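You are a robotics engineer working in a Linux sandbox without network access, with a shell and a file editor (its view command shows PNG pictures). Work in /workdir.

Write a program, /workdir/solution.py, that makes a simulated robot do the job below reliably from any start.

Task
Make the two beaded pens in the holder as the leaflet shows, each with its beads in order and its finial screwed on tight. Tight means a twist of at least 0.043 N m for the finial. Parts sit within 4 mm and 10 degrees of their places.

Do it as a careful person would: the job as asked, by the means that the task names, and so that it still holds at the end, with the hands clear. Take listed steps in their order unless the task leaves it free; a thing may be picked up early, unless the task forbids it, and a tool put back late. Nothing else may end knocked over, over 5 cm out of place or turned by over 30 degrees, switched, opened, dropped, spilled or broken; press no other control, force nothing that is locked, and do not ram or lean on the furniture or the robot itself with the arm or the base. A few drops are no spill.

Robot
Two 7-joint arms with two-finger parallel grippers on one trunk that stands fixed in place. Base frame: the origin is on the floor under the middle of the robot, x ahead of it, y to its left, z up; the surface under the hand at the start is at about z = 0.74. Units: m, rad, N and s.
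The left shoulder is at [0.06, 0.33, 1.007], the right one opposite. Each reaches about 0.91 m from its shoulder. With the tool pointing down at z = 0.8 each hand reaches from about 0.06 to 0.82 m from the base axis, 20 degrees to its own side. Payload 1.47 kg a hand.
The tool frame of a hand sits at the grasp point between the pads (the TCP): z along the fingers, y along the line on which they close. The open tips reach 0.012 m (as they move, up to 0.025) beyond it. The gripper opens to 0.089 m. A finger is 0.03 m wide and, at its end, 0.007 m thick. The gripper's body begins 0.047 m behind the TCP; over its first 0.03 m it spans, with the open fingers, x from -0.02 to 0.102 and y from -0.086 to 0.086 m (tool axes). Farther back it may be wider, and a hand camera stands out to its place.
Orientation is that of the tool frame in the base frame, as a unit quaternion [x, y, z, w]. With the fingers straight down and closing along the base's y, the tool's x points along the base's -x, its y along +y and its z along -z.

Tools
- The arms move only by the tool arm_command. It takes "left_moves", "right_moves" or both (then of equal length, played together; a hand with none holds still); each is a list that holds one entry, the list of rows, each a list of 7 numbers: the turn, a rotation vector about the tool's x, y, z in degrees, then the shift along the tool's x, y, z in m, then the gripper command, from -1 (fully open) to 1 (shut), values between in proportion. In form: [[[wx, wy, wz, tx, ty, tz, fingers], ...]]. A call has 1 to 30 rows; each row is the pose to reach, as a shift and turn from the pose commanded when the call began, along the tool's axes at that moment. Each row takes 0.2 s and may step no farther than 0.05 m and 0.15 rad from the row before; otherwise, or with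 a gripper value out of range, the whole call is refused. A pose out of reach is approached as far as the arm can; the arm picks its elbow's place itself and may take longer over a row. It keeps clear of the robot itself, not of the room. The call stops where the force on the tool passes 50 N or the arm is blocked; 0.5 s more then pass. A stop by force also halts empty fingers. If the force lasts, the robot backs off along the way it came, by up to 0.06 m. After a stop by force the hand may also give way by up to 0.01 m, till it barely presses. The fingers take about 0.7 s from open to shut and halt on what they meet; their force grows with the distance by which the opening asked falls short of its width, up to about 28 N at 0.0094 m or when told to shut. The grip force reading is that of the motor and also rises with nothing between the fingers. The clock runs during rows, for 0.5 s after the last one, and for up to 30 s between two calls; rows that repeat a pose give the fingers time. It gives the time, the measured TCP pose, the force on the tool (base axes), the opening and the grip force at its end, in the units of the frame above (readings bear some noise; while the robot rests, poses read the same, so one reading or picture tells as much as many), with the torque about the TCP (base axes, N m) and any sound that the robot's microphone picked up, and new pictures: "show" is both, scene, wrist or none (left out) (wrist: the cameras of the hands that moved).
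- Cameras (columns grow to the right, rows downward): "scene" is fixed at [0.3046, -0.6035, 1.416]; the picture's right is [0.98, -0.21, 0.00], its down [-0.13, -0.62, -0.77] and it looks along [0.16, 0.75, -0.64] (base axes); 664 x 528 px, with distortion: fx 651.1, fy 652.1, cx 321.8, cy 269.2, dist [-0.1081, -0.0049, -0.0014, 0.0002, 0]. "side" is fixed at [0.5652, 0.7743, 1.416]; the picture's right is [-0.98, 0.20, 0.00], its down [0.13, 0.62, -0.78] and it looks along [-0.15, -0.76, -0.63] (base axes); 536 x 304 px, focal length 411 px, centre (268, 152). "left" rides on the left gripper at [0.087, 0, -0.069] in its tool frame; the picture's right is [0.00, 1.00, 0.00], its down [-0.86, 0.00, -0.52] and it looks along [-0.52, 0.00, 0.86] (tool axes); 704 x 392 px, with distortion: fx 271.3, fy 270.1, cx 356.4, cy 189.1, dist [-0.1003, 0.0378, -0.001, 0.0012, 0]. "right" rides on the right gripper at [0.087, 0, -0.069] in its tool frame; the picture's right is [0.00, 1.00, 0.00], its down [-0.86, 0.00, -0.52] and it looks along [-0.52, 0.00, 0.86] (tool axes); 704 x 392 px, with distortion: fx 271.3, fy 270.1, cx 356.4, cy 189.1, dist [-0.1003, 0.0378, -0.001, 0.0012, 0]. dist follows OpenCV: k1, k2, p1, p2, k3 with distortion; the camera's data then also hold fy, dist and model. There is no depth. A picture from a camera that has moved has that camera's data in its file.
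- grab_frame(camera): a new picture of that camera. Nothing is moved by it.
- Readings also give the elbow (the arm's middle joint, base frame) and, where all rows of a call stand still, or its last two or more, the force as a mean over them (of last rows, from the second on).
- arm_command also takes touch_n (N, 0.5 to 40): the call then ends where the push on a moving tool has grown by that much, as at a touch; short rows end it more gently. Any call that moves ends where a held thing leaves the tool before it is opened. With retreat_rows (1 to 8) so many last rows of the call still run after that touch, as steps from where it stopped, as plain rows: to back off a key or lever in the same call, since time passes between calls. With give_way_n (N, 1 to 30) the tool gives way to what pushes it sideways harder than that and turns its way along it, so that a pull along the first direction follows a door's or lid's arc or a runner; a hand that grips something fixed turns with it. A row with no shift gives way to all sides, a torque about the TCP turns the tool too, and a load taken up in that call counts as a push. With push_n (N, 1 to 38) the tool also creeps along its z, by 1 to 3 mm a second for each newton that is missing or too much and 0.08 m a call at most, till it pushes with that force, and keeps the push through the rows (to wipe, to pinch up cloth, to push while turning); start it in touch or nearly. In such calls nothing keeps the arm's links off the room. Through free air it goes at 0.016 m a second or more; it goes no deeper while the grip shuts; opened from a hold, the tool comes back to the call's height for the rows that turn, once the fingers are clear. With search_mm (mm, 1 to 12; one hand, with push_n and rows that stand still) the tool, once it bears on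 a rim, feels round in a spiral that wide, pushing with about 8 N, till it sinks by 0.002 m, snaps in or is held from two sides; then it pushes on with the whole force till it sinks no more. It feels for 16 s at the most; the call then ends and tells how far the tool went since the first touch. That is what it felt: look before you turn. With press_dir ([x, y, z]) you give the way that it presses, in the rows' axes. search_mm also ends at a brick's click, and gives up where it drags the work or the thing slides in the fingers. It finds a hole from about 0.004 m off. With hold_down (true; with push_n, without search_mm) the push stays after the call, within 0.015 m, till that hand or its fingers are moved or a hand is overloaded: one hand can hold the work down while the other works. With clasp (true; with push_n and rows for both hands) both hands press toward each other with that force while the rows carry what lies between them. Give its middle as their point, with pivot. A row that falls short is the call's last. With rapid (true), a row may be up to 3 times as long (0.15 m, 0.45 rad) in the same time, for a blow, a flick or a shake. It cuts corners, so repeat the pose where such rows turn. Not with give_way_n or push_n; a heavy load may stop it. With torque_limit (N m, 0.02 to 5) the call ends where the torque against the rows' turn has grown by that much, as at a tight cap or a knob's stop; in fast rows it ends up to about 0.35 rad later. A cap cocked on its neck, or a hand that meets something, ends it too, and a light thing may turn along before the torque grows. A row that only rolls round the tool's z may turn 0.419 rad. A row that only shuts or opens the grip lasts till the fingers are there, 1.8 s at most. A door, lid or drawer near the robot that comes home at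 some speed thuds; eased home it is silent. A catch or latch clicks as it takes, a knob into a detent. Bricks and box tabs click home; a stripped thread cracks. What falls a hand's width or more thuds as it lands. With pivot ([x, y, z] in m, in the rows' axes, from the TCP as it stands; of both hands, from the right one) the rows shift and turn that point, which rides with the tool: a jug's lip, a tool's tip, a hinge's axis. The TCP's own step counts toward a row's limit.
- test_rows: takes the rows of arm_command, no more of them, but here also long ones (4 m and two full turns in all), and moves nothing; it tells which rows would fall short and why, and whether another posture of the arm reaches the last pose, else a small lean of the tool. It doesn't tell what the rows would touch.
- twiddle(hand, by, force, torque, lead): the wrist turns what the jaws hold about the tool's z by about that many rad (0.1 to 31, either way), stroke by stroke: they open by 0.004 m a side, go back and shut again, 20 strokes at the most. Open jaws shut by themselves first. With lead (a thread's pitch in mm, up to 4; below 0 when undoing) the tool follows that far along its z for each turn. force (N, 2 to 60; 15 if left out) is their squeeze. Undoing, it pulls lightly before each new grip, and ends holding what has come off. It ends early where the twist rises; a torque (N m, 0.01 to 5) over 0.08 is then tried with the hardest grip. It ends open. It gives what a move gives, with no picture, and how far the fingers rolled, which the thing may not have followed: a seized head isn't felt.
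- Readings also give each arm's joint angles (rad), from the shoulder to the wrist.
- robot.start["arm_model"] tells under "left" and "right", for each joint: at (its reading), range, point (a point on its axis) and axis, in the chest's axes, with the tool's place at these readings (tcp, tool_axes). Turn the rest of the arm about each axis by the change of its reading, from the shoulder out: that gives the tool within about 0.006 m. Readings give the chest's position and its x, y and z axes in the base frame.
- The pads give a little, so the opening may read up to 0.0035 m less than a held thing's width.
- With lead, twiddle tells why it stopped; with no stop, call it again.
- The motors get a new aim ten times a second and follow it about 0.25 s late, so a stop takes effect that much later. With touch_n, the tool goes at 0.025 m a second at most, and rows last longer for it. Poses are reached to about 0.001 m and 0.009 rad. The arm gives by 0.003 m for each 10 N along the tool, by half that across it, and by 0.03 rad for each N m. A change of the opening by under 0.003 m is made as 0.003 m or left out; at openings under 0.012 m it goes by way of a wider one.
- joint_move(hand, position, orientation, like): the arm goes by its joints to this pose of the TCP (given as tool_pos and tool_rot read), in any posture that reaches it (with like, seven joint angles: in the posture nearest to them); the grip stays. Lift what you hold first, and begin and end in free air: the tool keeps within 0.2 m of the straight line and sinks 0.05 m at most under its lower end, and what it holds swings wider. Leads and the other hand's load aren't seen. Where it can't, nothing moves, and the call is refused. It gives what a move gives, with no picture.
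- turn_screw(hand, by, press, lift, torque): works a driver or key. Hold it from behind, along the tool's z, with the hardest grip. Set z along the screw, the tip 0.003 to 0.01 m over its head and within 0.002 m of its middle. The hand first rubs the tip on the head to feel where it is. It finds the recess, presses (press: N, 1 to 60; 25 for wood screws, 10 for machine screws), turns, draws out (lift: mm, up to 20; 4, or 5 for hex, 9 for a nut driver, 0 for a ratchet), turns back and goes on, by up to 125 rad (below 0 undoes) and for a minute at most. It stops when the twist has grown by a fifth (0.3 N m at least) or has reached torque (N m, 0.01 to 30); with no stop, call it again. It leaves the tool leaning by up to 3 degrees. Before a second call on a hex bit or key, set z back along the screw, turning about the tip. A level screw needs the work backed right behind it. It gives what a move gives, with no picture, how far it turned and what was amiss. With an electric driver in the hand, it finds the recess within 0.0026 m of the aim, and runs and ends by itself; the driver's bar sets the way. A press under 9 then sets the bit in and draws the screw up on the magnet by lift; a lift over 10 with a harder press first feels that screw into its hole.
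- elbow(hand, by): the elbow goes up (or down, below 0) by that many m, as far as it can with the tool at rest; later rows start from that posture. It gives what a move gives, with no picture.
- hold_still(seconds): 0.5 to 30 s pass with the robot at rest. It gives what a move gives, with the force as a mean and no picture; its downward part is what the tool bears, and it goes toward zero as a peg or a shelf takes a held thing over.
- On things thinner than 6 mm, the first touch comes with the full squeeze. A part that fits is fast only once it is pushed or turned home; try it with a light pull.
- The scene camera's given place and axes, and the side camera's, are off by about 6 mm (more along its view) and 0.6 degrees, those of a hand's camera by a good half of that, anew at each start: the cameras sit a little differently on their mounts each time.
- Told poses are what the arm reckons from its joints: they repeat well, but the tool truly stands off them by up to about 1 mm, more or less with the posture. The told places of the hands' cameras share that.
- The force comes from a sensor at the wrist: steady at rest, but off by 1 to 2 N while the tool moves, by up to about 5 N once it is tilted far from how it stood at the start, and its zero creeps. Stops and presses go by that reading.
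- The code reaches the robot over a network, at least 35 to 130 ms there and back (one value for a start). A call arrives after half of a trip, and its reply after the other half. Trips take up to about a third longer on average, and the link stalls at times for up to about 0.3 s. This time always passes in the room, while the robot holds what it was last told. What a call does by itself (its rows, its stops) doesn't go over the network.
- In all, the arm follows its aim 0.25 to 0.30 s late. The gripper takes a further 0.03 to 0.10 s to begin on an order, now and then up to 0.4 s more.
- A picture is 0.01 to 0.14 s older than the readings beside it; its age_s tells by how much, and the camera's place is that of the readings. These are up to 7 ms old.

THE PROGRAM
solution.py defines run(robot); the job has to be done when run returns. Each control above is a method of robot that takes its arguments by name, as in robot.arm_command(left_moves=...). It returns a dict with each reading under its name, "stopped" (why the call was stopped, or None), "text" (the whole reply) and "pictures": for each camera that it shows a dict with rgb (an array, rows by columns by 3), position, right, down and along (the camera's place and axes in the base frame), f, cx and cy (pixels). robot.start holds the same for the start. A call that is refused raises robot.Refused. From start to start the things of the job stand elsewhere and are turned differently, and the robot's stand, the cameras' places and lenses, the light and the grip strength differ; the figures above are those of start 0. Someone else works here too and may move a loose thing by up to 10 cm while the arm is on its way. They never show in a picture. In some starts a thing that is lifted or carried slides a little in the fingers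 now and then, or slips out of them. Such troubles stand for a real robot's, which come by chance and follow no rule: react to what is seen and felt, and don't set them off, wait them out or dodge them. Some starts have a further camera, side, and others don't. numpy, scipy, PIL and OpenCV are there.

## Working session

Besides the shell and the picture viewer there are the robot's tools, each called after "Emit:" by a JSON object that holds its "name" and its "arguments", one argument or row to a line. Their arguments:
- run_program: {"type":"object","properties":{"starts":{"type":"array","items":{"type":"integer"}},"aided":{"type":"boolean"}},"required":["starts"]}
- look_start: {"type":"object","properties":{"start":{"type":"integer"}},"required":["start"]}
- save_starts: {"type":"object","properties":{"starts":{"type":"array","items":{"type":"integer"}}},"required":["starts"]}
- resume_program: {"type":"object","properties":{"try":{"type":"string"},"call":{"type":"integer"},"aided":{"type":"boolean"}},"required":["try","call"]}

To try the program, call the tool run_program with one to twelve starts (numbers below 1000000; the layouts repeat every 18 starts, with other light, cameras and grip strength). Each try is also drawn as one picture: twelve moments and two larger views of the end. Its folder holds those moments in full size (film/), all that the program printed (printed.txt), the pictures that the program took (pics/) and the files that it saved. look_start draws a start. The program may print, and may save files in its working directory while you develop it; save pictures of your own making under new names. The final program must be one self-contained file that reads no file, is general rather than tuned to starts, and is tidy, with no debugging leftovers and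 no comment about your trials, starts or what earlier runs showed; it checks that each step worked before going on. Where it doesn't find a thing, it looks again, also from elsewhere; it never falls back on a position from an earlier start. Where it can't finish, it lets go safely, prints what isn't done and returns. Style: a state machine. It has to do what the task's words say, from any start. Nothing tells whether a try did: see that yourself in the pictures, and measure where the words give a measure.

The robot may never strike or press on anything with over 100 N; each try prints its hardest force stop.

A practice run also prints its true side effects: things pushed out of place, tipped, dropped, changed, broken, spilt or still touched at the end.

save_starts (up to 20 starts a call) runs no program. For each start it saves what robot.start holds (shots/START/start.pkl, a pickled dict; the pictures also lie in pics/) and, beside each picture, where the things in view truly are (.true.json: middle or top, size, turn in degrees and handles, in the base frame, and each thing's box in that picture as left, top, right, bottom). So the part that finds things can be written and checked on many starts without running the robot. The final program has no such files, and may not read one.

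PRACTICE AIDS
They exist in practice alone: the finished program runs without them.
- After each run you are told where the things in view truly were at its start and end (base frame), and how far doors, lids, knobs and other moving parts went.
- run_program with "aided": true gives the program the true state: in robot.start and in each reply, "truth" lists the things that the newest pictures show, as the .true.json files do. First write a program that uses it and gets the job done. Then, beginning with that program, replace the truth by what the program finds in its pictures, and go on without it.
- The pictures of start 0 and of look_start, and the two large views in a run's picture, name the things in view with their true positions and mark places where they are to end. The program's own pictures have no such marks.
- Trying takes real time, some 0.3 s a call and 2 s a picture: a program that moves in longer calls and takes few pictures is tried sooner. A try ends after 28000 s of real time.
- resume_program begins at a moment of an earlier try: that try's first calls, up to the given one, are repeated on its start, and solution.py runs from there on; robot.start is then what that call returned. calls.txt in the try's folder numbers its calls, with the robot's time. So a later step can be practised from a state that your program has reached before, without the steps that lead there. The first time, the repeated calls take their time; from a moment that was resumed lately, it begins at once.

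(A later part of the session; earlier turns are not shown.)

```bash
cd /workdir; cat src/c_holder.py src/d_leaflet.py src/e_parts.py
```

```text
# ---------------------------------------------------------------- fitting models to edges

def loop_samples(view, loop, step, trim):
    """Points along a convex loop as (ends, share), with their pixels and outward normals."""
    corners = view.project(loop)
    ends, shares = [], []
    for i in range(len(loop)):
        j = (i + 1) % len(loop)
        length = max(np.linalg.norm(corners[j] - corners[i]), 1e-6)
        count = max(int((length - 2 * trim) / step), 1)
        margin = min(trim / length, 0.4)
        ends += [(i, j)] * count
        shares += list(margin + (1 - 2 * margin) * (np.arange(count) + 0.5) / count)
    ends, shares = np.array(ends), np.array(shares)[:, None]
    points = between(loop, ends, shares)
    pixels = view.project(points)
    along = unit(view.project(points + 0.01 * (loop[ends[:, 1]] - loop[ends[:, 0]])) - pixels)
    normals = np.stack([along[:, 1], -along[:, 0]], 1)
    normals *= np.sign(((pixels - corners.mean(0)) * normals).sum(1))[:, None]
    return ends, shares, pixels, normals


def between(points, ends, shares):
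    return points[ends[:, 0]] * (1 - shares) + points[ends[:, 1]] * shares


def silhouette(view, points):
    return cv2.convexHull(view.project(points).astype(np.float32), returnPoints=False).ravel()


def steepest_fall(view, feature, pixels, normals, reach):
    """Along each normal: where the feature falls most steeply, and how steeply."""
    steps = np.arange(-reach - 2, reach + 2.01, 0.5)
    profile = view.sample(pixels[:, None] + normals[:, None] * steps[:, None], feature)
    fall = -2 * ndimage.gaussian_filter1d(profile, 1.5, axis=1, order=1)[:, 3:-3]
    best = fall.argmax(1)
    at, rows = np.clip(best, 1, fall.shape[1] - 2), np.arange(len(pixels))
    before, peak, after = fall[rows, at - 1], fall[rows, at], fall[rows, at + 1]
    offset = steps[3:-3][at] + 0.5 * np.clip(0.5 * (before - after) / np.minimum(before - 2 * peak + after, -1e-6), -1, 1)
    return offset, np.where(best == at, peak, 0)


class EdgeSet:
    """Edges found in a view along one loop of a model's points."""

    def __init__(self, view, points, loop, feature, reach, step):
        ends, shares, pixels, normals = loop_samples(view, points[loop], step, 2.0)
        offset, steepness = steepest_fall(view, feature, pixels, normals, reach)
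        found = pixels + normals * offset[:, None]
        visible = view.sees(pixels) & view.sees(found + 1.5 * normals) & view.sees(found - 1.5 * normals)
        keep = visible & (steepness > 3)
        self.view, self.visible = view, int(visible.sum())
        self.ends, self.shares, self.found, self.normals = loop[ends][keep], shares[keep], found[keep], normals[keep]

    def errors(self, points):
        return ((self.view.project(between(points, self.ends, self.shares)) - self.found) * self.normals).sum(1)

    def agreeing(self, points):
        return int((np.abs(self.errors(points)) < 1.2).sum())


def level_grid(centre, half_x, half_y, cell, z):
    xs = centre[0] + np.arange(-half_x, half_x, cell)
    ys = centre[1] + np.arange(-half_y, half_y, cell)
    return np.stack(np.broadcast_arrays(xs[:, None], ys[None, :], z), -1)


# ---------------------------------------------------------------- the holder

HOLDER_WIDTH, HOLDER_LENGTH, HOLDER_HEIGHT = 0.044, 0.140, 0.056
HOLE_SPACING, HOLE_WIDTH = 0.080, 0.0115
HOLDER_BOX = box_corners([-HOLDER_WIDTH / 2, -HOLDER_LENGTH / 2, 0], [HOLDER_WIDTH / 2, HOLDER_LENGTH / 2, HOLDER_HEIGHT])
HOLES = {"right": np.array([0, -HOLE_SPACING / 2, HOLDER_HEIGHT]), "left": np.array([0, HOLE_SPACING / 2, HOLDER_HEIGHT])}
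HOLE_RIM = HOLE_WIDTH / 2 * np.array([[-1, -1, 0], [1, -1, 0], [1, 1, 0], [-1, 1, 0]])
HOLDER_POINTS = np.vstack([HOLDER_BOX] + [middle + HOLE_RIM for middle in HOLES.values()])


def upright_pose(x, y, z, yaw):
    return Pose(np.array([x, y, z], float), about_z(yaw))


def yaw_of(pose):
    return math.atan2(pose.r[1, 0], pose.r[0, 0])


def woodiness(view):
    """How much warmer than the table each pixel is, from 0 to 1."""
    red, green, blue = np.moveaxis(np.log(cv2.GaussianBlur(view.rgb, (0, 0), 1.0) + 12), 2, 0)
    table = view.project(level_grid([0.5, -0.05], 0.15, 0.3, 0.02, TABLE))
    usual = np.median(view.sample(table, red - blue)[view.sees(table)])
    return np.clip((red - blue - usual - 0.2) / 0.25, 0, 1) * (green > blue)


def find_holder(views):
    """The holder's rough pose, from where the views agree on a wooden top of its size, and how well they agree."""
    cell = 0.003
    grid = level_grid([0.57, -0.05], 0.33, 0.5, cell, TABLE + HOLDER_HEIGHT)
    votes, seen = np.zeros(grid.shape[:2], np.float32), np.full(grid.shape[:2], 0.3, np.float32)
    for view in views:
        pixels = view.project(grid)
        visible = view.sees(pixels)
        votes += view.sample(pixels, woodiness(view).astype(np.float32)) * visible
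        seen += visible
    votes = (votes / seen) ** 2
    offsets = np.stack(np.broadcast_arrays(np.arange(-40, 41)[:, None], np.arange(-40, 41)[None, :], 0), -1) * cell
    best = (-1.0, None)
    for yaw in np.arange(-45, 46, 3) * DEG:
        local = np.abs(offsets @ about_z(yaw))
        beyond = np.maximum(local[..., 0] - HOLDER_WIDTH / 2, local[..., 1] - HOLDER_LENGTH / 2)
        inside, around = beyond < 0, (beyond > 0.003) & (beyond < 0.025)
        match = cv2.filter2D(votes, -1, (inside / inside.sum() - around / around.sum()).astype(np.float32))
        at = np.unravel_index(match.argmax(), match.shape)
        if match[at] > best[0]:
            best = (float(match[at]), upright_pose(*grid[at][:2], TABLE, yaw))
    return best[1], best[0]


def holder_edges(view, holder, reach):
    """The holder's outline, looked for within so many pixels; once that is close, its holes too."""
    points = holder.apply(HOLDER_POINTS)
    warmth = view.rgb[..., 0] - view.rgb[..., 2]
    edges = [EdgeSet(view, points, silhouette(view, points[:8]), warmth, reach, step=5)]
    if reach < 7:
        dark = -view.rgb.mean(2)
        edges += [EdgeSet(view, points, first + np.arange(4), dark, reach, step=1.5) for first in (8, 12)]
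    return edges


def fit_holder(views, holder):
    """From one hand's views: the holder's pose, the camera's mount, and the share of the edges that agree with both."""
    x = np.concatenate([holder.p, [yaw_of(holder)], np.zeros(6)])

    def place(values):
        for view in views:
            view.set_mount(values[4:])
        return upright_pose(*values[:4])

    def errors(values):
        points = place(values).apply(HOLDER_POINTS)
        priors = [np.full(25, (values[2] - TABLE) / 0.002), values[4:7] / 0.004, values[7:] / 0.008]
        return np.concatenate([edge.errors(points) for edge in edges] + priors)

    for reach in (14, 10, 6, 4, 3, 2):
        pose = place(x)
        edges = [edge for view in views for edge in holder_edges(view, pose, reach)]
        x = least_squares(errors, x, loss="soft_l1", f_scale=0.5, x_scale=1e-3, max_nfev=12).x
    points = place(x).apply(HOLDER_POINTS)
    share = sum(edge.agreeing(points) for edge in edges) / max(sum(edge.visible for edge in edges), 50)
    return upright_pose(*x[:4]), x[4:], share


# ---------------------------------------------------------------- the leaflet, as something to keep clear of

LEAFLET_WIDTH, LEAFLET_HEIGHT = 0.42, 0.297
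LEAFLET_SLOPE = np.array([0.453, 0.0, 0.891])


def leaflet_points(leaflet, across, up):
    """Points of the board; its frame lies in the middle of its foot, with x to its back."""
    across, up = np.broadcast_arrays(np.asarray(across, float), np.asarray(up, float))
    return leaflet.apply(across[..., None] * [0, 1, 0] + up[..., None] * LEAFLET_SLOPE)


def hide_leaflet(view, leaflet):
    rows, columns = view.hidden.shape
    board = leaflet @ Pose(np.zeros(3), about_y(math.asin(LEAFLET_SLOPE[0])))
    eye = board.inverse().apply(view.pose.p)
    rays = view.rays(np.stack(np.meshgrid(np.arange(1.5, columns, 4), np.arange(1.5, rows, 4)), -1)) @ board.r
    hit = eye - rays * (eye[0] / np.where(np.abs(rays[..., :1]) > 1e-6, rays[..., :1], 1e-6))
    covered = (eye[0] * rays[..., 0] < 0) & (np.abs(hit[..., 1]) < LEAFLET_WIDTH / 2 + 0.012) & (hit[..., 2] > -0.003)
    covered &= hit[..., 2] < LEAFLET_HEIGHT + 0.012
    view.hidden = np.maximum(view.hidden, cv2.resize(covered.astype(np.float32), (columns, rows)))


def print_density(view):
    """Where thin dark marks lie close together on a light ground, from 0 to 1."""
    grey = np.log(cv2.GaussianBlur(view.rgb.mean(2), (0, 0), 0.7) + 10)
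    ground = cv2.morphologyEx(grey, cv2.MORPH_CLOSE, np.ones((9, 9), np.uint8))
    marks = (ground - grey > 0.1) & (ground > np.median(grey) - 0.3)
    return np.clip(cv2.GaussianBlur(marks.astype(np.float32), (0, 0), 6) / 0.15, 0, 1)


def find_leaflet(views, holder):
    """The board's pose, from where the views agree on print inside a light outline of its size."""
    cell, gap = 0.006, 0.008
    across = np.arange(-0.5, 0.5, cell)
    up = np.concatenate([[-gap, gap], np.linspace(0.02, 0.27, 8), [LEAFLET_HEIGHT - gap, LEAFLET_HEIGHT + gap]])
    half = round(LEAFLET_WIDTH / 2 / cell)
    window = np.ones(2 * half + 1) / (2 * half + 1)
    layers = [np.dstack([np.log(cv2.GaussianBlur(view.rgb[..., 0], (0, 0), 1.5) + 10), print_density(view),
                         np.where(view.hidden > 0, 0, 1).astype(np.float32)]) for view in views]
    best = (-np.inf, None)
    for yaw in np.arange(-24, 25, 2) * DEG:
        for back in np.arange(0.1, 0.33, cell):
            leaflet = upright_pose(*(holder.p + back * heading(yaw)), yaw)
            grid = leaflet_points(leaflet, across[:, None], up[None, :])
            score = 0
            for view, layer in zip(views, layers):
                light, marks, seen = np.moveaxis(view.sample(view.project(grid), layer), 2, 0)
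                light[seen < 0.99] = np.nan
                foot, top = (np.nan_to_num(np.clip(light[:, i] - light[:, j], -0.25, 0.25)) for i, j in ((1, 0), (-2, -1)))
                sides = np.nan_to_num(np.clip(np.roll(light, -2, 0) - np.roll(light, 2, 0), -0.25, 0.25))[:, 2:-2].mean(1)
                printed = ((marks - 0.3) * seen)[:, 2:-2].mean(1)
                score = score + np.convolve(1.5 * foot + top + 0.5 * printed, window, "same")
                score = score + 0.7 * (np.roll(sides, half) - np.roll(sides, -half))
            at = half + int(score[half:-half].argmax())
            if score[at] > best[0]:
                best = (score[at], upright_pose(*leaflet.apply([0, across[at], 0]), yaw))
    return best[1]


# ---------------------------------------------------------------- the parts

SHOULDER_SEATED = 0.028    # a seated barrel's top, over the holder's top
BARREL_LENGTH, PEN_POINT, COLLAR_TOP, ROD_TOP = 0.062, 0.078, 0.004, 0.069
PEN_PLAY = 0.003           # how far a seated pen's tip can lean


@dataclass
class Shape:
    """A convex body round its hole's axis (z); fingers close along its y, which repeats every period."""
    name: str
    points: np.ndarray
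    width: float
    period: float
    tilts: tuple = ()          # of its axis, in degrees, at which it comes to rest after a fall
    seated_yaw: float = 0.0    # against the holder; the leaflet shows the beads with a corner to the front

    @property
    def height(self):
        return float(np.ptp(self.points[:, 2]))

    @property
    def middle(self):
        return (self.points[:, 2].min() + self.height / 2) * UP

    @property
    def radius(self):
        return float(np.linalg.norm(self.points[:, :2], axis=1).max())

    def is_upright(self, pose):
        """A bead may stand either way up."""
        return (pose.r[2, 2] if self is FINIAL else abs(pose.r[2, 2])) > 0.95

    def on_table(self, point, rot):
        return Pose(np.array([point[0], point[1], TABLE - (self.points @ rot[2]).min()]), rot)

    def tipped(self, point, tilt, direction):
        """On the table, on one of its faces, with its axis tilted toward a direction."""
        return self.on_table(point, about_z(direction) @ about_y(tilt) @ about_z(math.pi / 2))


def turned(profile, count=24, phase=0.0):
    """A body from (radius, height) pairs in millimetres."""
    return MM * np.vstack([ring(radius, z, count, phase) for radius, z in profile])


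def mirrored(profile):
    return profile + [(radius, -z) for radius, z in profile]


ROUND = Shape("round", turned(mirrored([(7.8, 0.8), (7.3, 2.8), (6.3, 4.7), (4.9, 6.1), (3.5, 7.0)])), 0.0153, 0.0, (30, 50, 70, 90))
DISC = Shape("disc", turned(mirrored([(9.3, 2.8), (8.1, 4.0)])), 0.0185, 0.0, (90,))
HEXAGON = Shape("hexagon", turned(mirrored([(9.4, 2.5), (4.8, 7.5)]), 6), 0.0164, 60 * DEG, (55, 90))
CUBE = Shape("cube", turned(mirrored([(9.9, 7.0)]), 4, 45 * DEG), 0.014, 90 * DEG, (45, 90), 45 * DEG)
FINIAL = Shape("finial", turned([(6.6, -7.5), (6.6, 2.5), (5.8, 5.0), (4.0, 6.7), (1.5, 7.5)]), 0.0133, 0.0, (90, 180))
BARREL = Shape("barrel", turned([(7.8, 0.0), (7.8, -62.0), (3.9, -70.0)], 4, 45 * DEG), 0.011, 90 * DEG)


@dataclass(eq=False)
class Part:
    """A bead's or finial's frame lies in its middle, a pen's where the rod leaves the barrel."""
    colour: str
    shape: Shape
    side: str
    pose: Pose = None
    certainty: float = 0.0     # the best score with which it was seen there
    confirmed: bool = False    # whether it was seen from straight above
    upset: bool = False        # whether it has fallen, and it is not yet known which way up it lies
    mounted: bool = False
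    tries: int = 0

    def __str__(self):
        return f"{self.colour} {self.shape.name} ({self.side} pen)"

    def is_tipped(self, pose):
        return self.shape is not BARREL and not self.shape.is_upright(pose)

    def resting(self, pose):
        """The usual pose on the table below a pose."""
        if self.shape is BARREL:
            return self.shape.tipped(pose.p, math.pi / 2, bearing(pose.r[:, 2]))
        return self.shape.on_table(pose.p, about_z(yaw_of(pose)))

    def balls(self, pose):
        if self.shape is not BARREL:
            return balls_at(pose.p, self.shape.radius + 0.0005)
        along = np.arange(-PEN_POINT + 0.003, ROD_TOP, 0.005)
        return balls_at(pose.apply(along[:, None] * UP), np.where(along < COLLAR_TOP, 0.0065, 0.003))


def leaflet_steps():
    """The parts in the order of the leaflet's steps 2 to 8."""
    return [Part("pink", BARREL, "left"), Part("teal", BARREL, "right"),
            Part("green", CUBE, "right"), Part("red", ROUND, "left"),
            Part("black", DISC, "right"), Part("white", DISC, "left"),
            Part("blue", ROUND, "right"), Part("orange", HEXAGON, "left"),
            Part("teal", DISC, "right"), Part("pink", DISC, "left"),
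            Part("purple", HEXAGON, "right"), Part("yellow", CUBE, "left"),
            Part("chrome", FINIAL, "right"), Part("chrome", FINIAL, "left")]


class Bench:
    """What is known of the things on the table."""

    def __init__(self):
        self.parts = leaflet_steps()
        self.holder = None
        self.fixtures = []

    def set_fixtures(self, holder, leaflet):
        self.holder, self.leaflet = holder, leaflet
        board = leaflet @ Pose(np.zeros(3), about_y(math.asin(LEAFLET_SLOPE[0])))
        half = LEAFLET_WIDTH / 2 + 0.015
        self.fixtures = [Block(holder, HOLDER_BOX[0], HOLDER_BOX[-1], 0.004),
                         Block(holder, [-0.011, -0.092, -0.004], [0.011, 0.092, 0.0015], 0.004),
                         Block(holder, [-0.004, -0.086, -0.004], [0.004, 0.086, 0.0045], 0.004),
                         Block(board, [-0.01, -half, 0], [0.1, half, LEAFLET_HEIGHT + 0.015], 0.02)]

    def pen(self, side):
        return [part for part in self.parts if part.side == side]

    def rise_of(self, part):
        """The height of a mounted part's frame over its hole."""
        pen = self.pen(part.side)
        if part.shape is BARREL:
            return SHOULDER_SEATED
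        below = sum(bead.shape.height for bead in pen[1:pen.index(part)])
        return SHOULDER_SEATED + COLLAR_TOP + below + part.shape.height / 2 + 0.001 * (part.shape is FINIAL)

    def seat(self, part, holder=None):
        return (holder or self.holder) @ Pose(HOLES[part.side] + self.rise_of(part) * UP, about_z(part.shape.seated_yaw))

    def loose(self):
        return [part for part in self.parts if not part.mounted]

    def obstacles(self, without=(), seated=()):
        """What is in the way; parts named as seated are counted at their seats ahead of time."""
        lying = [part for part in self.loose() if part.pose is not None and not (part in seated and part.shape is BARREL)]
        standing = [part for part in self.parts if part.mounted or part in seated]
        return Obstacles(self.fixtures, [part.balls(part.pose) for part in lying if part not in without] +
                         [part.balls(self.seat(part)) + [0, 0, 0, PEN_PLAY] for part in standing if part not in without])
```

```bash
cd /workdir; cat src/f_seeing.py src/f_seeing2.py
```

```text
# ---------------------------------------------------------------- seeing the parts

# Colours as (log red/green, log blue/green), against a neutral grey.
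TINTS = {"red": (1.04, -0.06), "pink": (0.66, 0.30), "purple": (0.45, 0.74), "blue": (-0.77, 0.44), "teal": (-1.02, -0.03),
         "green": (-0.68, -0.81), "yellow": (0.17, -1.25), "orange": (0.55, -0.79)}
TABLE_TINT = np.array([-0.12, 0.09])
DOME, DOME_RISE = np.array([0.0062, 0.0062, 0.0046]), 0.0047


def tint_of(logs):
    return np.stack([logs[..., 0] - logs[..., 1], logs[..., 2] - logs[..., 1]], -1)


def likeness(colour, contrast):
    """From 0 to 1: how well a pixel fits a colour, given its log ratios to the table beside it."""
    tint, light = tint_of(contrast) + TABLE_TINT, contrast.mean(-1)
    if colour in TINTS:
        along = unit(TINTS[colour])
        depth, aside = tint @ along, np.abs(tint @ [-along[1], along[0]])
        return np.clip((depth - 0.15) / 0.2, 0, 1) * np.clip((0.4 - aside / np.maximum(depth, 0.01)) / 0.18, 0, 1)
    grey = np.clip((0.42 - np.linalg.norm(tint, axis=-1)) / 0.12, 0, 1)
    warmth = contrast[..., 0] - contrast[..., 2]
    if colour == "chrome":
        wooden = np.clip((1.0 - np.linalg.norm(tint, axis=-1)) / 0.3, 0, 1) * np.clip((0.2 - np.abs(tint.sum(-1))) / 0.08, 0, 1)
        return np.maximum(grey, wooden) * np.clip((np.maximum(light, 0) + np.maximum(warmth, 0) - 0.03) / 0.13, 0, 1)
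    if colour == "black":
        return grey * np.clip((-light - 0.35) / 0.4, 0, 1) * np.clip(1 + warmth / 0.15, 0, 1)
    return grey * np.clip((np.maximum(light, 0) + np.maximum(warmth, 0) - 0.04) / 0.2, 0, 1) * np.clip((light + 0.8) / 0.3, 0, 1)


def sparkle(contrast):
    """From 0 to 1: how far small spots stand out brighter than what is close round them."""
    spots = cv2.morphologyEx(contrast.mean(2), cv2.MORPH_TOPHAT, cv2.getStructuringElement(cv2.MORPH_ELLIPSE, (5, 5)))
    return np.minimum(cv2.GaussianBlur(spots, (0, 0), 1.2) / 0.15, 1)


def slopes_of(view):
    """The picture's slopes to the right and downward, relative to the local brightness."""
    if view.slopes is None:
        smooth = cv2.GaussianBlur(view.rgb, (0, 0), 0.7)
        level = cv2.GaussianBlur(view.rgb.mean(2), (0, 0), 5)[..., None] + 20
        view.slopes = [cv2.Sobel(smooth, cv2.CV_32F, dx, 1 - dx, scale=1 / 8) / level for dx in (1, 0)]
    return view.slopes


def sky_patch(view, pose):
    """The rim of the patch in which a finial mirrors what is above the table; the rest of it vanishes against the table."""
    normals = unit(view.pose.p - pose.p) + ring(1, 0)
    if FINIAL.is_upright(pose):
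        return pose.p + DOME_RISE * UP + DOME * unit(normals * DOME)
    points = pose.apply(FINIAL.points)
    return points[(normals @ points.T).argmax(1)]


class Outline:
    """A part's expected outline in a view; between the fingers it lies in the shade and shows little colour."""

    def __init__(self, view, part, pose, in_hand=False):
        self.view, self.colour, self.tinted = view, part.colour, part.colour in TINTS and not in_hand
        points = sky_patch(view, pose) if part.shape is FINIAL and not in_hand else pose.apply(part.shape.points)
        _, _, self.pixels, self.normals = loop_samples(view, points[silhouette(view, points)], 1.5, 1.0)
        middle = points.mean(0)
        self.middle = view.project(middle)
        self.flow = (view.project(middle + MM * np.eye(3)) - self.middle) / MM

    def edges(self, shifts):
        """For each shift of the part and each point of its outline: how strong the edge is, and whether it is in sight."""
        view = self.view
        pixels = self.pixels + (shifts @ self.flow)[:, None]
        right, down = (view.sample(pixels, slope) for slope in slopes_of(view))
        across = right * self.normals[:, :1] + down * self.normals[:, 1:]
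        along = down * self.normals[:, :1] - right * self.normals[:, 1:]
        if self.tinted:
            a, b = TINTS[self.colour]
            direction = np.exp(0.5 * np.array([a, 0, b]))
            direction = unit(direction - direction.mean())
            strength = -across @ direction - 0.5 * np.abs(along @ direction)
        else:
            weigh = np.array([[0.2, 0.2, 0.2], [0.9, 0, -0.9]]).T
            strength = np.linalg.norm(across @ weigh, axis=-1) - 0.7 * np.linalg.norm(along @ weigh, axis=-1)
        strength = np.maximum(strength - 0.002, 0)
        visible = view.sees(pixels)
        return visible * strength / (strength + 0.025), visible

    def closure(self):
        """The strength of the edges on the weaker half of the outline, which tells a small thing from a corner of a large one."""
        strength, visible = (values[0] for values in self.edges(np.zeros((1, 3))))
        sectors = [part.mean() for part in np.array_split(strength[visible], 8)] if visible.sum() >= 8 else [0.0]
        return float(np.mean(sorted(sectors)[:4]))

    def colouring(self, ground=None):
        """How well the inside has the part's colour, against the ground's pixels; None where either is hidden."""
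        view = self.view
        inner = np.vstack([self.middle + share * (self.pixels - self.middle) for share in (0.5, 0.7)])
        if ground is None:
            ground = np.vstack([self.pixels + reach * np.linalg.norm(self.flow, axis=0).max() * self.normals for reach in (0.008, 0.014)])
        inner, ground = inner[view.sees(inner)], ground[view.sees(ground)]
        if min(len(inner), len(ground)) < 10:
            return None
        share = likeness(self.colour, np.log(view.sample(inner) + 8) - np.median(np.log(view.sample(ground) + 8), 0)).mean()
        return min(float(share) / (0.6 if self.colour == "chrome" else 1), 1.0)


def settle(views, part, pose, axes, reach, turns=(0.0,), in_hand=False):
    """The pose near the given one whose outline fits best, and the strength of that outline from 0 to 1.

    The part is shifted along the axes, by up to reach, and turned about its middle."""
    middle = part.shape.middle
    step = max(reach / 6, 0.0006)
    turn_step = abs(turns[1] - turns[0]) if len(turns) > 1 else 0.0
    for _ in range(3):
        ticks = np.arange(-round(reach / step), round(reach / step) + 1) * step
        shifts = np.stack(np.meshgrid(*[ticks] * len(axes)), -1).reshape(-1, len(axes)) @ np.asarray(axes, float)
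        best = (-1.0, pose)
        for angle in turns:
            rot = about_z(angle) @ pose.r
            turned_pose = Pose(pose.apply(middle) - rot @ middle, rot)
            strength, seen = sum(np.mean(Outline(view, part, turned_pose, in_hand).edges(shifts), 2) for view in views)
            scores = strength / np.maximum(seen, 0.5)
            if scores.max() > best[0]:
                best = (float(scores.max()), turned_pose.shifted(shifts[scores.argmax()]))
        score, pose = best
        reach, step, turn_step = step, step / 3, turn_step / 3
        turns = turn_step * np.arange(-2, 3) if turn_step else (0.0,)
    return pose, score


def streak(view, start, end):
    """From 0 to 1: how clearly a rod lies between two points; None where that is hidden."""
    aside = unit(np.cross(end - start, view.pose.p - start))
    pixels = view.project(np.linspace(start, end, 32)[:, None] + np.linspace(-0.006, 0.006, 25)[:, None] * aside)
    visible = view.sees(pixels).all(1).reshape(4, 8).all(1)
    if not visible.any():
        return None
    profiles = np.log(view.sample(pixels) + 8).reshape(4, 8, 25, 3).mean(1)[visible]
    before, after = profiles[:, 7:-7] - profiles[:, 1:-13], profiles[:, 7:-7] - profiles[:, 13:-1]
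    ridge = np.where(before * after > 0, np.minimum(np.abs(before), np.abs(after)), 0).mean(2).max(1)
    return float(np.minimum(ridge / 0.1, 1).mean())


class TopView:
    """The table from above as some views show it: each cell's log ratios to the table round it."""
    CELL = 0.002

    def __init__(self, views, centre, half_x, half_y):
        self.grid = level_grid(centre, half_x, half_y, self.CELL, TABLE + 0.009)
        self.layers, self.grounds, self.weights = [], [], []
        for view in views:
            pixels = view.project(self.grid)
            toward = view.pose.p - self.grid
            distance = np.linalg.norm(toward, axis=2)
            steep = toward[..., 2] / distance
            visible = view.sees(pixels) & (steep > 0.5) & (toward @ view.pose.r[:, 2] < -0.4 * distance)
            if visible.sum() < 100:
                continue
            nearest = ndimage.distance_transform_edt(~visible, return_distances=False, return_indices=True)
            colours = view.sample(pixels, cv2.GaussianBlur(view.rgb, (0, 0), 0.7))
            ground = cv2.medianBlur(np.clip(colours[tuple(nearest)], 0, 255).round().astype(np.uint8), 23)
            ground = np.log(ground.astype(np.float32) + 8)
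            self.layers.append(np.log(colours + 8) - ground)
            self.grounds.append(ground[..., 1] - ground[..., 2])
            self.weights.append((visible * (0.25 * steep / distance) ** 2).astype(np.float32))

    def covers(self, point):
        return bool(np.all(point[:2] > self.grid[0, 0, :2]) and np.all(point[:2] < self.grid[-1, -1, :2]))

    def blend(self, maps):
        total = sum((values * weight for values, weight in zip(maps, self.weights)), np.zeros(self.grid.shape[:2]))
        return (total / (sum(self.weights) + 0.08)).astype(np.float32)

    def clutter(self):
        """Low blocks over the large patches that are much yellower than the table, such as paper or wood."""
        yellowness = self.blend(self.grounds)
        count, labels, stats, _ = cv2.connectedComponentsWithStats(np.uint8(yellowness > np.median(yellowness) + 0.36))
        blocks = []
        for label in range(1, count):
            if stats[label, cv2.CC_STAT_AREA] * self.CELL ** 2 > 0.035 ** 2:
                middle, size, angle = cv2.minAreaRect(self.grid[labels == label][:, :2].astype(np.float32))
                half = np.array(size) / 2 + 0.004
                blocks.append(Block(upright_pose(*middle, TABLE, angle * DEG), [*-half, 0], [*half, 0.01], 0.01))
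        return blocks

    def peaks(self, match, apart):
        cells = 2 * round(apart / self.CELL) + 1
        rows, columns = np.nonzero((match == ndimage.maximum_filter(match, cells)) & (match > 0.08))
        return [(rows[i], columns[i]) for i in np.argsort(-match[rows, columns])[:40]]

    def spots(self, part):
        """Poses at which the part may lie, the likeliest first."""
        evidence = self.blend([likeness(part.colour, contrast) for contrast in self.layers])
        if part.shape is FINIAL:
            evidence = 0.3 * evidence + self.blend([sparkle(contrast) for contrast in self.layers])
        offsets = level_grid([0, 0], 0.0401, 0.0401, self.CELL, 0.0)

        def matched(beyond):
            inside, around = beyond < 0, (beyond > 0.003) & (beyond < 0.009)
            return cv2.filter2D(evidence, -1, (inside / inside.sum() - around / around.sum()).astype(np.float32))

        if part.shape is not BARREL:
            radius = 0.005 if part.shape is FINIAL else part.shape.width / 2
            match = matched(np.linalg.norm(offsets, axis=2) - radius)
            drop = np.array([0, 0, part.shape.height / 2 - 0.009])
            return [Pose(self.grid[at] + drop) for at in self.peaks(match, 0.008)]
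        directions = np.arange(24) * 7.5 * DEG
        matches = np.array([matched((np.abs(offsets @ about_z(direction))[..., :2] - [0.033, 0.0055]).max(2)) for direction in directions])
        found = [(self.grid[at], directions[matches[(slice(None), *at)].argmax()]) for at in self.peaks(matches.max(0), 0.03)]
        return [BARREL.tipped(middle + 0.033 * heading(direction), math.pi / 2, direction) for middle, direction in found]


@dataclass
class Sighting:
    pose: Pose
    outline: float
    colour: float
    mark: float       # a bead's hole, a pen's rod or a finial's glint

    @property
    def score(self):
        return self.outline * self.colour * (0.5 + 0.5 * self.mark)


def hole_darkness(view, part, pose):
    """How much darker the hole's mouth is than the face round it, from 0 to 1; None where it is hidden or turned away."""
    facing = unit(view.pose.p - pose.p) @ pose.r[:, 2]
    end = -1 if facing < 0 or part.shape is FINIAL else 1
    top = part.shape.height / 2
    mouth, face = (view.project(pose.apply(ring(radius, end * z, 12))) for radius, z in ((0.0008, top - 0.001), (0.0046, top)))
    if end * facing < 0.45 or not view.sees(np.vstack([mouth, face])).all():
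        return None
    inside, around = (np.log(view.sample(pixels).max(1) + 8) for pixels in (mouth, face))
    return float(np.clip((np.percentile(around, 30) - inside.mean()) / 0.3, 0, 1))


def stripes(view, pose):
    """From 0 to 1: how nearly the reflections on a lying finial run along its axis; None where it is hidden."""
    side = unit(np.cross(pose.r[:, 2], view.pose.p - pose.p))
    angles = np.linspace(-1, 1, 15)[:, None]
    girth = FINIAL.radius * (np.cos(angles) * np.cross(side, pose.r[:, 2]) + np.sin(angles) * side)
    pixels = view.project(pose.apply(np.linspace(-0.006, 0.002, 8)[:, None] * UP)[:, None] + girth)
    if not view.sees(pixels).all():
        return None
    logs = np.log(view.sample(pixels) + 8)
    return float(np.clip(2 * logs.mean(0).var(0).sum() / (logs.var((0, 1)).sum() + 0.001) - 1, 0, 1))


def glint(view, pose):
    """From 0 to 1: how clearly a finial's dome shows a highlight; None where it is hidden."""
    rim = view.project(sky_patch(view, pose))
    inner, outer = (rim.mean(0) + np.array(shares)[:, None, None] * (rim - rim.mean(0)) for shares in ((0.2, 0.45, 0.7, 0.9), (1.6,)))
    if not view.sees(inner).all():
        return None
    inside, around = (np.log(view.sample(pixels).mean(-1) + 8) for pixels in (inner, outer))
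    return float(np.clip((inside.max() - max(np.percentile(inside, 40), np.percentile(around, 75)) - 0.05) / 0.25, 0, 1))


def best_views(views, point, count):
    """The views that show a point nearest and most nearly from above."""
    def worth(view):
        toward = view.pose.p - point
        if toward @ view.pose.r[:, 2] > -0.4 * np.linalg.norm(toward):
            return 0
        return view.sees(view.project(point + ring(0.008, 0, 8))).mean() ** 2 * toward[2] ** 2 / np.linalg.norm(toward) ** 3
    return [view for view in sorted(views, key=worth, reverse=True)[:count] if worth(view) > 0.3]


def mean_of(values, otherwise):
    values = [value for value in values if value is not None]
    return float(np.mean(values)) if values else otherwise


def mark_of(view, part, pose):
    if part.shape is BARREL:
        return streak(view, pose.apply([0, 0, 0.014]), pose.apply([0, 0, 0.062]))
    if part.shape is FINIAL and pose.r[2, 2] > -0.5:
        return glint(view, pose) if FINIAL.is_upright(pose) else stripes(view, pose)
    return hole_darkness(view, part, pose)


def sight(views, part, pose, turns=(0.0,)):
    """Fits a part that lies near a pose; None where no view shows it."""
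    pose, _ = settle(views, part, pose, np.eye(3)[:2], 0.0036, turns)
    outlines = [Outline(view, part, pose) for view in views]
    colour = mean_of([outline.colouring() for outline in outlines], None)
    if colour is None:
        return None
    return Sighting(pose, mean_of([outline.closure() for outline in outlines], 0), colour,
                    mean_of([mark_of(view, part, pose) for view in views], 0.4))


def best_of(sightings):
    return max(filter(None, sightings), key=lambda sighting: sighting.score, default=None)


def examine(views, part, pose):
    """The best sighting near a pose; a pen is tried both ways round, and a part that has fallen every way up."""
    shape = part.shape
    views = best_views(views, pose.apply(shape.middle), 6 if part.upset else 3)
    if not views:
        return None
    if shape is BARREL:
        turns = np.arange(-2, 3) * 3 * DEG
        first = sight(views, part, pose, turns)
        return first and best_of([first, sight(views, part, Pose(first.pose.apply([0, 0, -0.067]), about_z(math.pi) @ first.pose.r), turns)])
    if part.is_tipped(pose) and not part.upset:
        return sight(views, part, pose)
    upright = sight(views, part, part.resting(pose), np.arange(0, shape.period - 0.01, 10 * DEG) if shape.period else (0.0,))
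    if not (part.upset and upright):
        return upright
    best = best_of([upright] + [sight(views, part, shape.tipped(upright.pose.p, tilt * DEG, direction * DEG))
                                for tilt in shape.tilts for direction in (range(0, 360, 15) if tilt < 180 else [0])])
    return best_of(sight(views, part, Pose(best.pose.p, about_z(angle * DEG) @ best.pose.r)) for angle in (0, -5, 5))


# Least scores of a sighting: where the part was, where it has gone from there, and where that is not known.
STILL_THERE, TURNED_UP, BEYOND_DOUBT = 0.15, 0.28, 0.5
NEAR_EDGE = 0.24           # of the table's usable part


class Eyes:
    """Keeps the bench's knowledge up to date from the hands' pictures."""

    def __init__(self, bench):
        self.bench = bench
        self.mirages = []        # places that seemed to hold a part until they were looked at closely

    def mask(self, view):
        bench = self.bench
        view.hide(bench.holder.apply(HOLDER_BOX), 1)
        hide_leaflet(view, bench.leaflet)
        for part in bench.parts:
            if part.mounted:
                view.hide(bench.seat(part).apply(part.shape.points), 4)
        return view

    def survey(self, views):
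        top = TopView([self.mask(view) for view in views], [0.56, -0.02], 0.3, 0.52)
        self.bench.fixtures += top.clutter()
        self.update(views, top, least=0.08)

    def scan(self, view, centre, reach, tolerance=0.0):
        """Looks over the table round a point; gives the loose parts that it shows."""
        return self.update([self.mask(view)], TopView([view], centre, reach, reach), tolerance=tolerance)

    def update(self, views, top, least=TURNED_UP, tolerance=0.0):
        loose = sorted(self.bench.loose(), key=lambda part: (part.shape is FINIAL, part.shape is not BARREL))
        seen = {}

        def accept(part, sighting):
            seen[part] = sighting
            for view in best_views(views, sighting.pose.p, len(views)):
                view.hide(sighting.pose.apply(part.shape.points), 1)

        for part in loose:
            if part.pose is not None and top.covers(part.pose.apply(part.shape.middle)):
                sighting = examine(views, part, part.pose)
                if sighting and sighting.score >= STILL_THERE and self.is_free(part, sighting.pose, seen):
                    accept(part, sighting)
                elif sighting:
                    part.certainty, part.upset = 0.0, part.upset or part.is_tipped(part.pose)
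        for part in sorted((part for part in loose if part not in seen), key=lambda part: part.certainty > 0):
            spots = (pose for pose in top.spots(part) if self.is_free(part, pose, seen) and
                     all(np.linalg.norm(pose.p - mirage) > 0.006 for mirage in self.mirages))
            sightings = filter(None, (examine(views, part, pose) for pose in islice(spots, 5)))
            best = best_of(sighting for sighting in sightings if self.is_free(part, sighting.pose, seen))
            if best and best.score >= (BEYOND_DOUBT if part.certainty > 0 else least):
                if part.certainty == 0 or np.linalg.norm(best.pose.p - part.pose.p) < 0.13:
                    accept(part, best)
        for part, sighting in seen.items():
            part.certainty = max(part.certainty, sighting.score)
            if part.pose is None or np.linalg.norm(sighting.pose.p - part.pose.p) > tolerance:
                part.pose = sighting.pose
        return set(seen)

    def is_free(self, part, pose, seen):
        """Whether nothing else is at that place; a finial is easily mistaken, so there the parts not seen just now count too."""
        others = {other: other.pose for other in self.bench.loose() if part.shape is FINIAL and other is not part and other.certainty > 0}
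        others.update({other: sighting.pose for other, sighting in seen.items()})
        taken = Obstacles(self.bench.fixtures, [other.balls(place) for other, place in others.items()])
        middle = pose.apply(part.shape.middle)
        # Colourless parts are not looked for on the holder's shiny feet.
        body = balls_at(middle, 0.002) if part.colour in TINTS else balls_at([middle[0], middle[1], TABLE + 0.002], 0.004)
        return middle[0] > NEAR_EDGE and taken.gap_to_balls(body) > 0

    def in_hand(self, view, part, held):
        """The part's pose in the tool's frame, after it may have slid between the fingers."""
        pose = view.tool @ held
        if part.shape is BARREL:
            return view.tool.inverse() @ pose.shifted(self.pen_slide(view, pose))
        fitted, strength = settle([view], part, pose, [view.tool.r[:, 2]], 0.006, in_hand=True)
        sunk = (fitted.p - pose.p) @ view.tool.r[:, 2] if strength > 0.3 else 0.0
        # A part that sits lower looks like one that sits nearer to the camera, so the shift is shared between the two.
        nearer = (0.2 if part.shape is FINIAL else 0.55) * np.clip(sunk, -0.0035, 0.0025)
        return held.shifted([nearer, 0, sunk - nearer])

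    def pen_slide(self, view, pose):
        """How far a held pen's lower end stands from where it should, from the edge at which its barrel tapers."""
        inward = unit((view.pose.p - pose.p) * [1, 1, 0])
        edge = pose.apply([0, 0, -BARREL_LENGTH]) + inward * BARREL.width / 2
        points = edge + np.linspace(-0.002, 0.002, 5)[:, None] * view.tool.r[:, 1]
        pixels = view.project(points)
        flow = (view.project(points + MM * inward) - pixels) / MM
        offsets, steepness = steepest_fall(view, view.rgb[..., 2] - 0.55 * view.rgb[..., 1], pixels, unit(flow), 10)
        return inward * np.median(offsets / np.linalg.norm(flow, axis=1)) if np.median(steepness) > 2 else np.zeros(3)

    def on_rod(self, view, part, holder):
        """Fits a bead at its seat: its pose, and the strength of its outline."""
        return settle([view], part, self.bench.seat(part, holder), np.eye(3)[:2], 0.003)

    def rod_top(self, view, part, mouth, holder):
        """A pen leans in its hole; the topmost bead shows which way."""
        pen = self.bench.pen(part.side)
        below = pen[pen.index(part) - 1]
        if below.shape is BARREL:
            return mouth
        pose, strength = self.on_rod(view, below, holder)
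        return np.array([pose.p[0], pose.p[1], mouth[2]]) if strength > 0.25 else mouth

    def pen_follows(self, before, after, part, holder):
        """Whether the beads rose with the hand between two views."""
        beads = self.bench.pen(part.side)[2:-1]
        points = np.linspace(self.bench.seat(beads[0], holder).p, self.bench.seat(beads[-1], holder).p, 40)
        points = points + 0.007 * unit((before.pose.p - points) * [1, 1, 0])
        points = points[:, None] + np.linspace(-0.004, 0.004, 5)[:, None] * before.tool.r[:, 1]
        first = tint_of(np.log(before.sample(before.project(points)) + 8))
        shares = np.linspace(-0.3, 1.3, 17)
        changes = [tint_of(np.log(after.sample(after.project(points + share * (after.pose.p - before.pose.p))) + 8)) - first
                   for share in shares]
        return shares[np.argmin([np.abs(change).mean() for change in changes])] > 0.65

    def is_mounted(self, view, part, holder):
        """A barrel must show up to the height of its seat and no higher; a finial must cover the last bead's top."""
        ground = view.project(level_grid(holder.p, 0.25, 0.3, 0.02, TABLE).reshape(-1, 3))
        ground = ground[view.sees(ground)]
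        seat = self.bench.seat(part, holder).p
        near = unit((view.pose.p - seat) * [1, 1, 0])

        def shown(colour, points):
            return likeness(colour, np.log(view.sample(view.project(points)) + 8) - np.median(np.log(view.sample(ground) + 8), 0)).mean()

        if part.shape is BARREL:
            below, above = (seat + BARREL.width / 2 * near + np.linspace(*span, 9)[:, None] * UP for span in ((-0.022, -0.006), (0.01, 0.018)))
            return shown(part.colour, below) > 0.5 > shown(part.colour, above)
        if part.shape is FINIAL:
            bead = self.bench.pen(part.side)[-2]
            pose, strength = self.on_rod(view, bead, holder)
            face = pose.p + ring(0.0038, bead.shape.height / 2)
            return strength > 0.2 and shown(bead.colour, face) < 0.5
        pose, strength = self.on_rod(view, part, holder)
        return strength > 0.25 and (Outline(view, part, pose).colouring(ground) or 0) > 0.35
```

```bash
cd /workdir; cat src/g_grasps.py
```

```text
# ---------------------------------------------------------------- choosing grasps, places and viewpoints

HALF_FINGER = 0.015
HOVER = 0.018              # a held part stops this far over the rod or the hole, to be looked at
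PEN_ENTRY = 0.040          # a pen is let go with its point this deep in the hole
PEN_CAUGHT = 0.025         # from this depth on it slides home by its own weight


STEEPEST_PITCH = 64 * DEG  # with the fingertips still the lowest point of the hand


@dataclass
class Pinch:
    stance: Stance
    width: float
    cost: float = 0.0
    swing: float = 0.0         # the pitch to add before the part is put down


@dataclass
class Grasp:
    arm: Arm
    stance: Stance
    opening: float
    approach: float = 0.045    # the part is approached, and left, along the fingers over this length
    pinch: Pinch = None

    @property
    def above(self):
        return self.stance.shifted(-self.approach * self.stance.pose.r[:, 2])

    def gap(self, obstacles):
        return min(obstacles.gap_to_hand(self.stance.toward(self.above, share).pose, self.opening) for share in (0, 0.5, 1))


def low_stance(point, yaw, pitch, inset, height):
    """The stance with the fingertips' lower corner at a height over the table, and the point inset from that corner."""
    sign = 1 if pitch <= 0 else -1
    corner = np.array([point[0], point[1], TABLE + height]) - sign * inset * heading(yaw)
    return Stance.placing([sign * HALF_FINGER, 0, TIP], corner, yaw, pitch)


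def pen_pinches(pose, to_mount):
    away = bearing(-pose.r[:, 2])
    if to_mount:
        return [Pinch(low_stance(pose.apply([0, 0, -0.007]), away, pitch * DEG, 0, 0.0015), BARREL.width, cost)
                for pitch, cost in ((-30, 0), (-36, 0.8), (-24, 2.5))]
    return [Pinch(low_stance(pose.apply([0, 0, z]), away + flip, pitch * DEG, 0.006 if pitch else HALF_FINGER, height),
                  BARREL.width, abs(pitch) / 15 + 30 * abs(z + 0.02) + 400 * height)
            for z in (-0.003, -0.015, -0.03, -0.045, -0.058) for flip in (0, math.pi)
            for pitch, height in ((0, 0.0015), (0, 0.0065), (25, 0.0015), (-25, 0.0015))]


def righting_pinches(shape, pose):
    """A tipped part is held in that corner of the pads which stays low while the hand pitches to set it up."""
    axis, pitch = pose.r[:, 2], -3 * DEG
    tilt = math.acos(np.clip(axis[2], -1, 1))
    if axis[2] < -0.9:
        yaws = np.arange(12) * 30 * DEG
    else:
        yaws = [bearing(-axis)] + [bearing(axis)] * int(shape is not FINIAL and axis[2] < 0.1)
    return [Pinch(low_stance(pose.p, yaw, pitch, 2 * HALF_FINGER - 0.005, 0.0015), float(np.ptp(pose.apply(shape.points) @ heading(yaw + math.pi / 2))),
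                  -10, min(tilt, STEEPEST_PITCH - pitch)) for yaw in yaws]


def pinches(part, pose, to_mount, square):
    """The ways to take a part; to be mounted it is held so that the hand can bring it there."""
    shape = part.shape
    if shape is BARREL:
        return pen_pinches(pose, to_mount)
    any_yaw = list(square + np.arange(24) * 15 * DEG)
    yaws = list(yaw_of(pose) + np.arange(0, 2 * math.pi - 0.01, shape.period)) if shape.period else any_yaw
    turns, righting = [(yaw, shape.width, 0) for yaw in yaws], []
    if to_mount:
        height = 0.004 if shape is FINIAL else 0.0015
        return [] if part.is_tipped(pose) else [Pinch(low_stance(pose.p, yaw, 0, HALF_FINGER, height), shape.width) for yaw in yaws]
    if part.is_tipped(pose):
        turns = [(bearing(pose.r[:, 2]) + yaw, 2 * shape.radius, 0) for yaw in np.arange(0, 360, 180 if shape is DISC else 90) * DEG]
        righting = righting_pinches(shape, pose)
    elif shape.period:
        turns += [(yaw, 2 * shape.radius, 2 + 16 * (wrap(yaw - yaw_of(pose), shape.period) / shape.period) ** 2) for yaw in any_yaw]
    cover, heights = (0.0018, (0.0015, 0.0035, 0.0043)) if shape is DISC else (0.0035, (0.0015, 0.005, 0.0065))
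    choices = [(0, HALF_FINGER + shift, height, 100 * abs(shift) + 400 * height)
               for shift in (0, 0.005, -0.005, 0.009, -0.009, 0.0115, -0.0115) for height in heights]
    choices += [(pitch * DEG, cover / math.tan(abs(pitch) * DEG), 0.0015, 0.6 + (pitch / 18) ** 2) for pitch in (15, -15, 28, -28, 42, -42)]
    return righting + [Pinch(low_stance(pose.p, yaw, pitch, inset, height), width, cost + askew)
                       for yaw, width, askew in turns for pitch, inset, height, cost in choices]


def gripped(held):
    """Closing fingers centre a part between them and square it to their faces."""
    across, axis = np.array([0, 1.0, 0]), unit(held.r[:, 2] * [1, 0, 1])
    return Pose(held.p * [1, 0, 1], np.stack([np.cross(across, axis), across, axis], 1))


def upright_pitch(held):
    """The hand's pitch that sets a held part's axis upright."""
    return math.atan2(held.r[0, 2], -held.r[2, 2])


def entering_end(part):
    return np.array([0, 0, -PEN_POINT if part.shape is BARREL else -part.shape.height / 2])


class Planner:
    def __init__(self, bench, arms):
        self.bench, self.arms = bench, arms
        self.fumbled = []        # stances in which a grasp has failed

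    def mouth(self, part, arm):
        """Where a part first meets what takes it: the hole's rim or the rod's top."""
        rise = 0 if part.shape is BARREL else SHOULDER_SEATED + ROD_TOP
        return arm.holder.apply(HOLES[part.side] + rise * UP)

    def depth(self, part):
        """How far beyond its mouth a part is carried."""
        if part.shape is BARREL:
            return PEN_ENTRY
        return SHOULDER_SEATED + ROD_TOP - self.bench.rise_of(part) + part.shape.height / 2 - 0.0015

    def delivery(self, part, arm, held):
        """The stance from which the arm can mount a part that it holds this way, or None."""
        around = self.bench.obstacles(without=self.bench.pen(part.side))
        pitch, square = upright_pitch(held), yaw_of(arm.holder)
        over = self.mouth(part, arm) + HOVER * UP
        stances = [Stance.placing(held.apply(entering_end(part)), over, square + part.shape.seated_yaw + yaw, pitch)
                   for yaw in np.arange(0, 2 * math.pi - 0.01, part.shape.period or 30 * DEG)]

        def strain(stance):
            cramped = max(0.27 - stance.pose.apply([0, 0, -0.31])[0], 0)
            return abs(arm.roll(stance)) + 1.5 * abs(math.sin(stance.yaw - square)) + 40 * cramped

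        for stance in sorted(stances, key=strain):
            end = stance.shifted(-(HOVER + self.depth(part)) * UP)
            joints = arm.posture(stance)
            if joints is None or around.gap_to_hand(end.pose, part.shape.width + 0.014) < 0.002:
                continue
            if arm.trace([stance, end], joints, around, Bulk(part.shape.width)) is not None:
                if arm.way_down(stance, self.bench.obstacles(without=[part]), Bulk(part.shape.width, part.balls(held))):
                    return stance
        return None

    def grasps(self, part, pose, obstacles, to_mount, favoured=None):
        """The grasps that can be made, the best first."""
        found = []
        approach = 0.07 if obstacles.gap_to_balls(part.balls(pose.shifted(0.04 * UP))) < 0.008 else 0.045
        for pinch in pinches(part, pose, to_mount, yaw_of(self.bench.holder)):
            stance = pinch.stance
            if any(np.linalg.norm(stance.p - old.p) < 0.006 and abs(wrap(stance.yaw - old.yaw)) < 0.4
                   and abs(stance.pitch - old.pitch) < 0.08 for old in self.fumbled[-4:]):
                continue
            for slack in (0.014, 0.008):
                opening = pinch.width + slack
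                gap = Grasp(None, stance, opening, approach).gap(obstacles)
                if gap >= 0.004:
                    break
            if gap < (0.003 if to_mount else 0.0012):
                continue
            cost = pinch.cost + 300 * max(0.012 - gap, 0) + 200 * (0.014 - slack)
            for arm in self.arms:
                stretch = np.linalg.norm(stance.pose.apply([0, 0, -0.25]) - arm.kinematics.shoulder)
                strain = 0.4 * abs(arm.roll(stance)) + 15 * max(stretch - 0.6, 0) + 0.8 * (arm is not favoured)
                found.append((cost + strain, Grasp(arm, stance, opening, approach, pinch)))
        deliverable = {}
        for _, grasp in sorted(found, key=lambda choice: choice[0]):
            arm = grasp.arm
            if deliverable.get((arm, grasp.stance.pitch)) is False:
                continue
            joints = arm.posture(grasp.above)
            if joints is None or arm.posture(grasp.stance) is None:
                continue
            if arm.trace([grasp.above, grasp.stance], joints, Obstacles(), Bulk(grasp.opening)) is None:
                continue
            held = grasp.stance.pose.inverse() @ pose
            if to_mount and not deliverable.setdefault((arm, grasp.stance.pitch), self.delivery(part, arm, held) is not None):
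                continue
            if arm.way_down(grasp.above, obstacles, Bulk(grasp.opening, part.balls(held))):
                yield grasp

    def can_mount(self, part, pose):
        """Whether a part at this pose can be taken and mounted when its turn comes."""
        parts = self.bench.parts
        obstacles = self.bench.obstacles(without=[part], seated=parts[:parts.index(part)] if part.shape is BARREL else parts)
        return next(self.grasps(part, pose, obstacles, True), None) is not None

    def hemmed_in(self, part):
        """Whether a part lies so near the holder that it has to be moved before it can be mounted."""
        if part.certainty == 0 or np.linalg.norm(part.pose.p - self.bench.holder.p) > 0.15:
            return False
        return not self.can_mount(part, part.pose)

    def way_to_take(self, part, to_mount, favoured):
        """A grasp, and where to put the part down first if it cannot be mounted from where it lies."""
        obstacles = self.bench.obstacles(without=[part])
        if to_mount:
            for grasp in self.grasps(part, part.pose, obstacles, True, favoured):
                return grasp, None
        for grasp in islice(self.grasps(part, part.pose, obstacles, False, favoured), 6):
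            there = self.place_aside(part, grasp)
            if there:
                return grasp, there
        self.fumbled.clear()
        raise Trouble("there is no way to take it")

    def place_aside(self, part, grasp):
        """How to put a part down where it can then be taken to be mounted, or None."""
        arm, held = grasp.arm, grasp.stance.pose.inverse() @ part.pose
        now, later = self.bench.obstacles(without=[part]), self.bench.obstacles(without=[part], seated=self.bench.parts)
        spots = level_grid([0.5, -0.03], 0.16, 0.33, 0.03, part.pose.p[2]).reshape(-1, 3)
        room = 0.022 if part.shape is BARREL else 0.035
        for spot in sorted(spots, key=lambda spot: np.linalg.norm(spot - part.pose.p)):
            if np.linalg.norm((spot - self.bench.holder.p) * [1, 0.75, 0]) < 0.11:
                continue
            relaxed = bearing(arm.kinematics.shoulder - spot)
            for yaw in (grasp.stance.yaw, relaxed, relaxed + 1, relaxed - 1, relaxed + 2, relaxed - 2):
                stance = Stance.placing(held.p, spot, yaw, grasp.stance.pitch + grasp.pinch.swing)
                lowest = min(lowest_of_hand(stance.pose, grasp.opening) - 0.001, (stance.pose @ held).apply(part.shape.points)[:, 2].min())
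                there = Grasp(arm, stance.shifted((TABLE - lowest) * UP), grasp.opening)
                pose = part.resting(there.stance.pose @ held)
                if min(now.gap_to_balls(part.balls(pose)), later.gap_to_balls(part.balls(pose))) < room or there.gap(now) < 0.01:
                    continue
                if arm.posture(there.stance) is None or not arm.way_down(there.above, now, Bulk(grasp.opening, part.balls(held))):
                    continue
                if self.can_mount(part, pose):
                    return there
                if part.shape is not BARREL:
                    break
        return None

    def viewpoints(self, target, distance, favoured, pitches=(31, 15, 45, 0), turned_by=0.0, arms=None):
        """(arm, stance) from which a hand's camera sees the target, the handiest first."""
        obstacles = self.bench.obstacles()
        choices = []
        for arm in arms or self.arms:
            offset = target - arm.kinematics.shoulder
            for roll in np.arange(-120, 121, 30) * DEG:
                for rank, pitch in enumerate(pitches):
                    for farther in (0, 0.05, 0.11):
                        stance = viewing(target, math.atan2(offset[1], offset[0]) + math.pi + roll, pitch * DEG, distance + farther)
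                        cost = (0.5 * abs(roll - turned_by) + 0.7 * rank + 15 * farther + 1.0 * (arm is not favoured)
                                + 12 * max(np.linalg.norm(offset[:2]) - 0.62, 0))
                        choices.append((cost, arm, stance))
        for _, arm, stance in sorted(choices, key=lambda choice: choice[0]):
            if obstacles.gap_to_hand(stance.pose, LOOKING_OPENING) < 0.015:
                continue
            if not obstacles.hide_from((stance.pose @ CAMERA).p, target, 0.006) and arm.way_down(stance, obstacles, Bulk(LOOKING_OPENING)):
                yield arm, stance


LOOKING_OPENING = 0.032


def viewing(target, yaw, pitch, distance, aside=(0, -0.12)):
    """The stance that has the target at this distance from the hand's camera, aside from its axis by these slopes."""
    return Stance.placing(CAMERA.apply(distance * unit([*aside, 1])), target, yaw, pitch)
```

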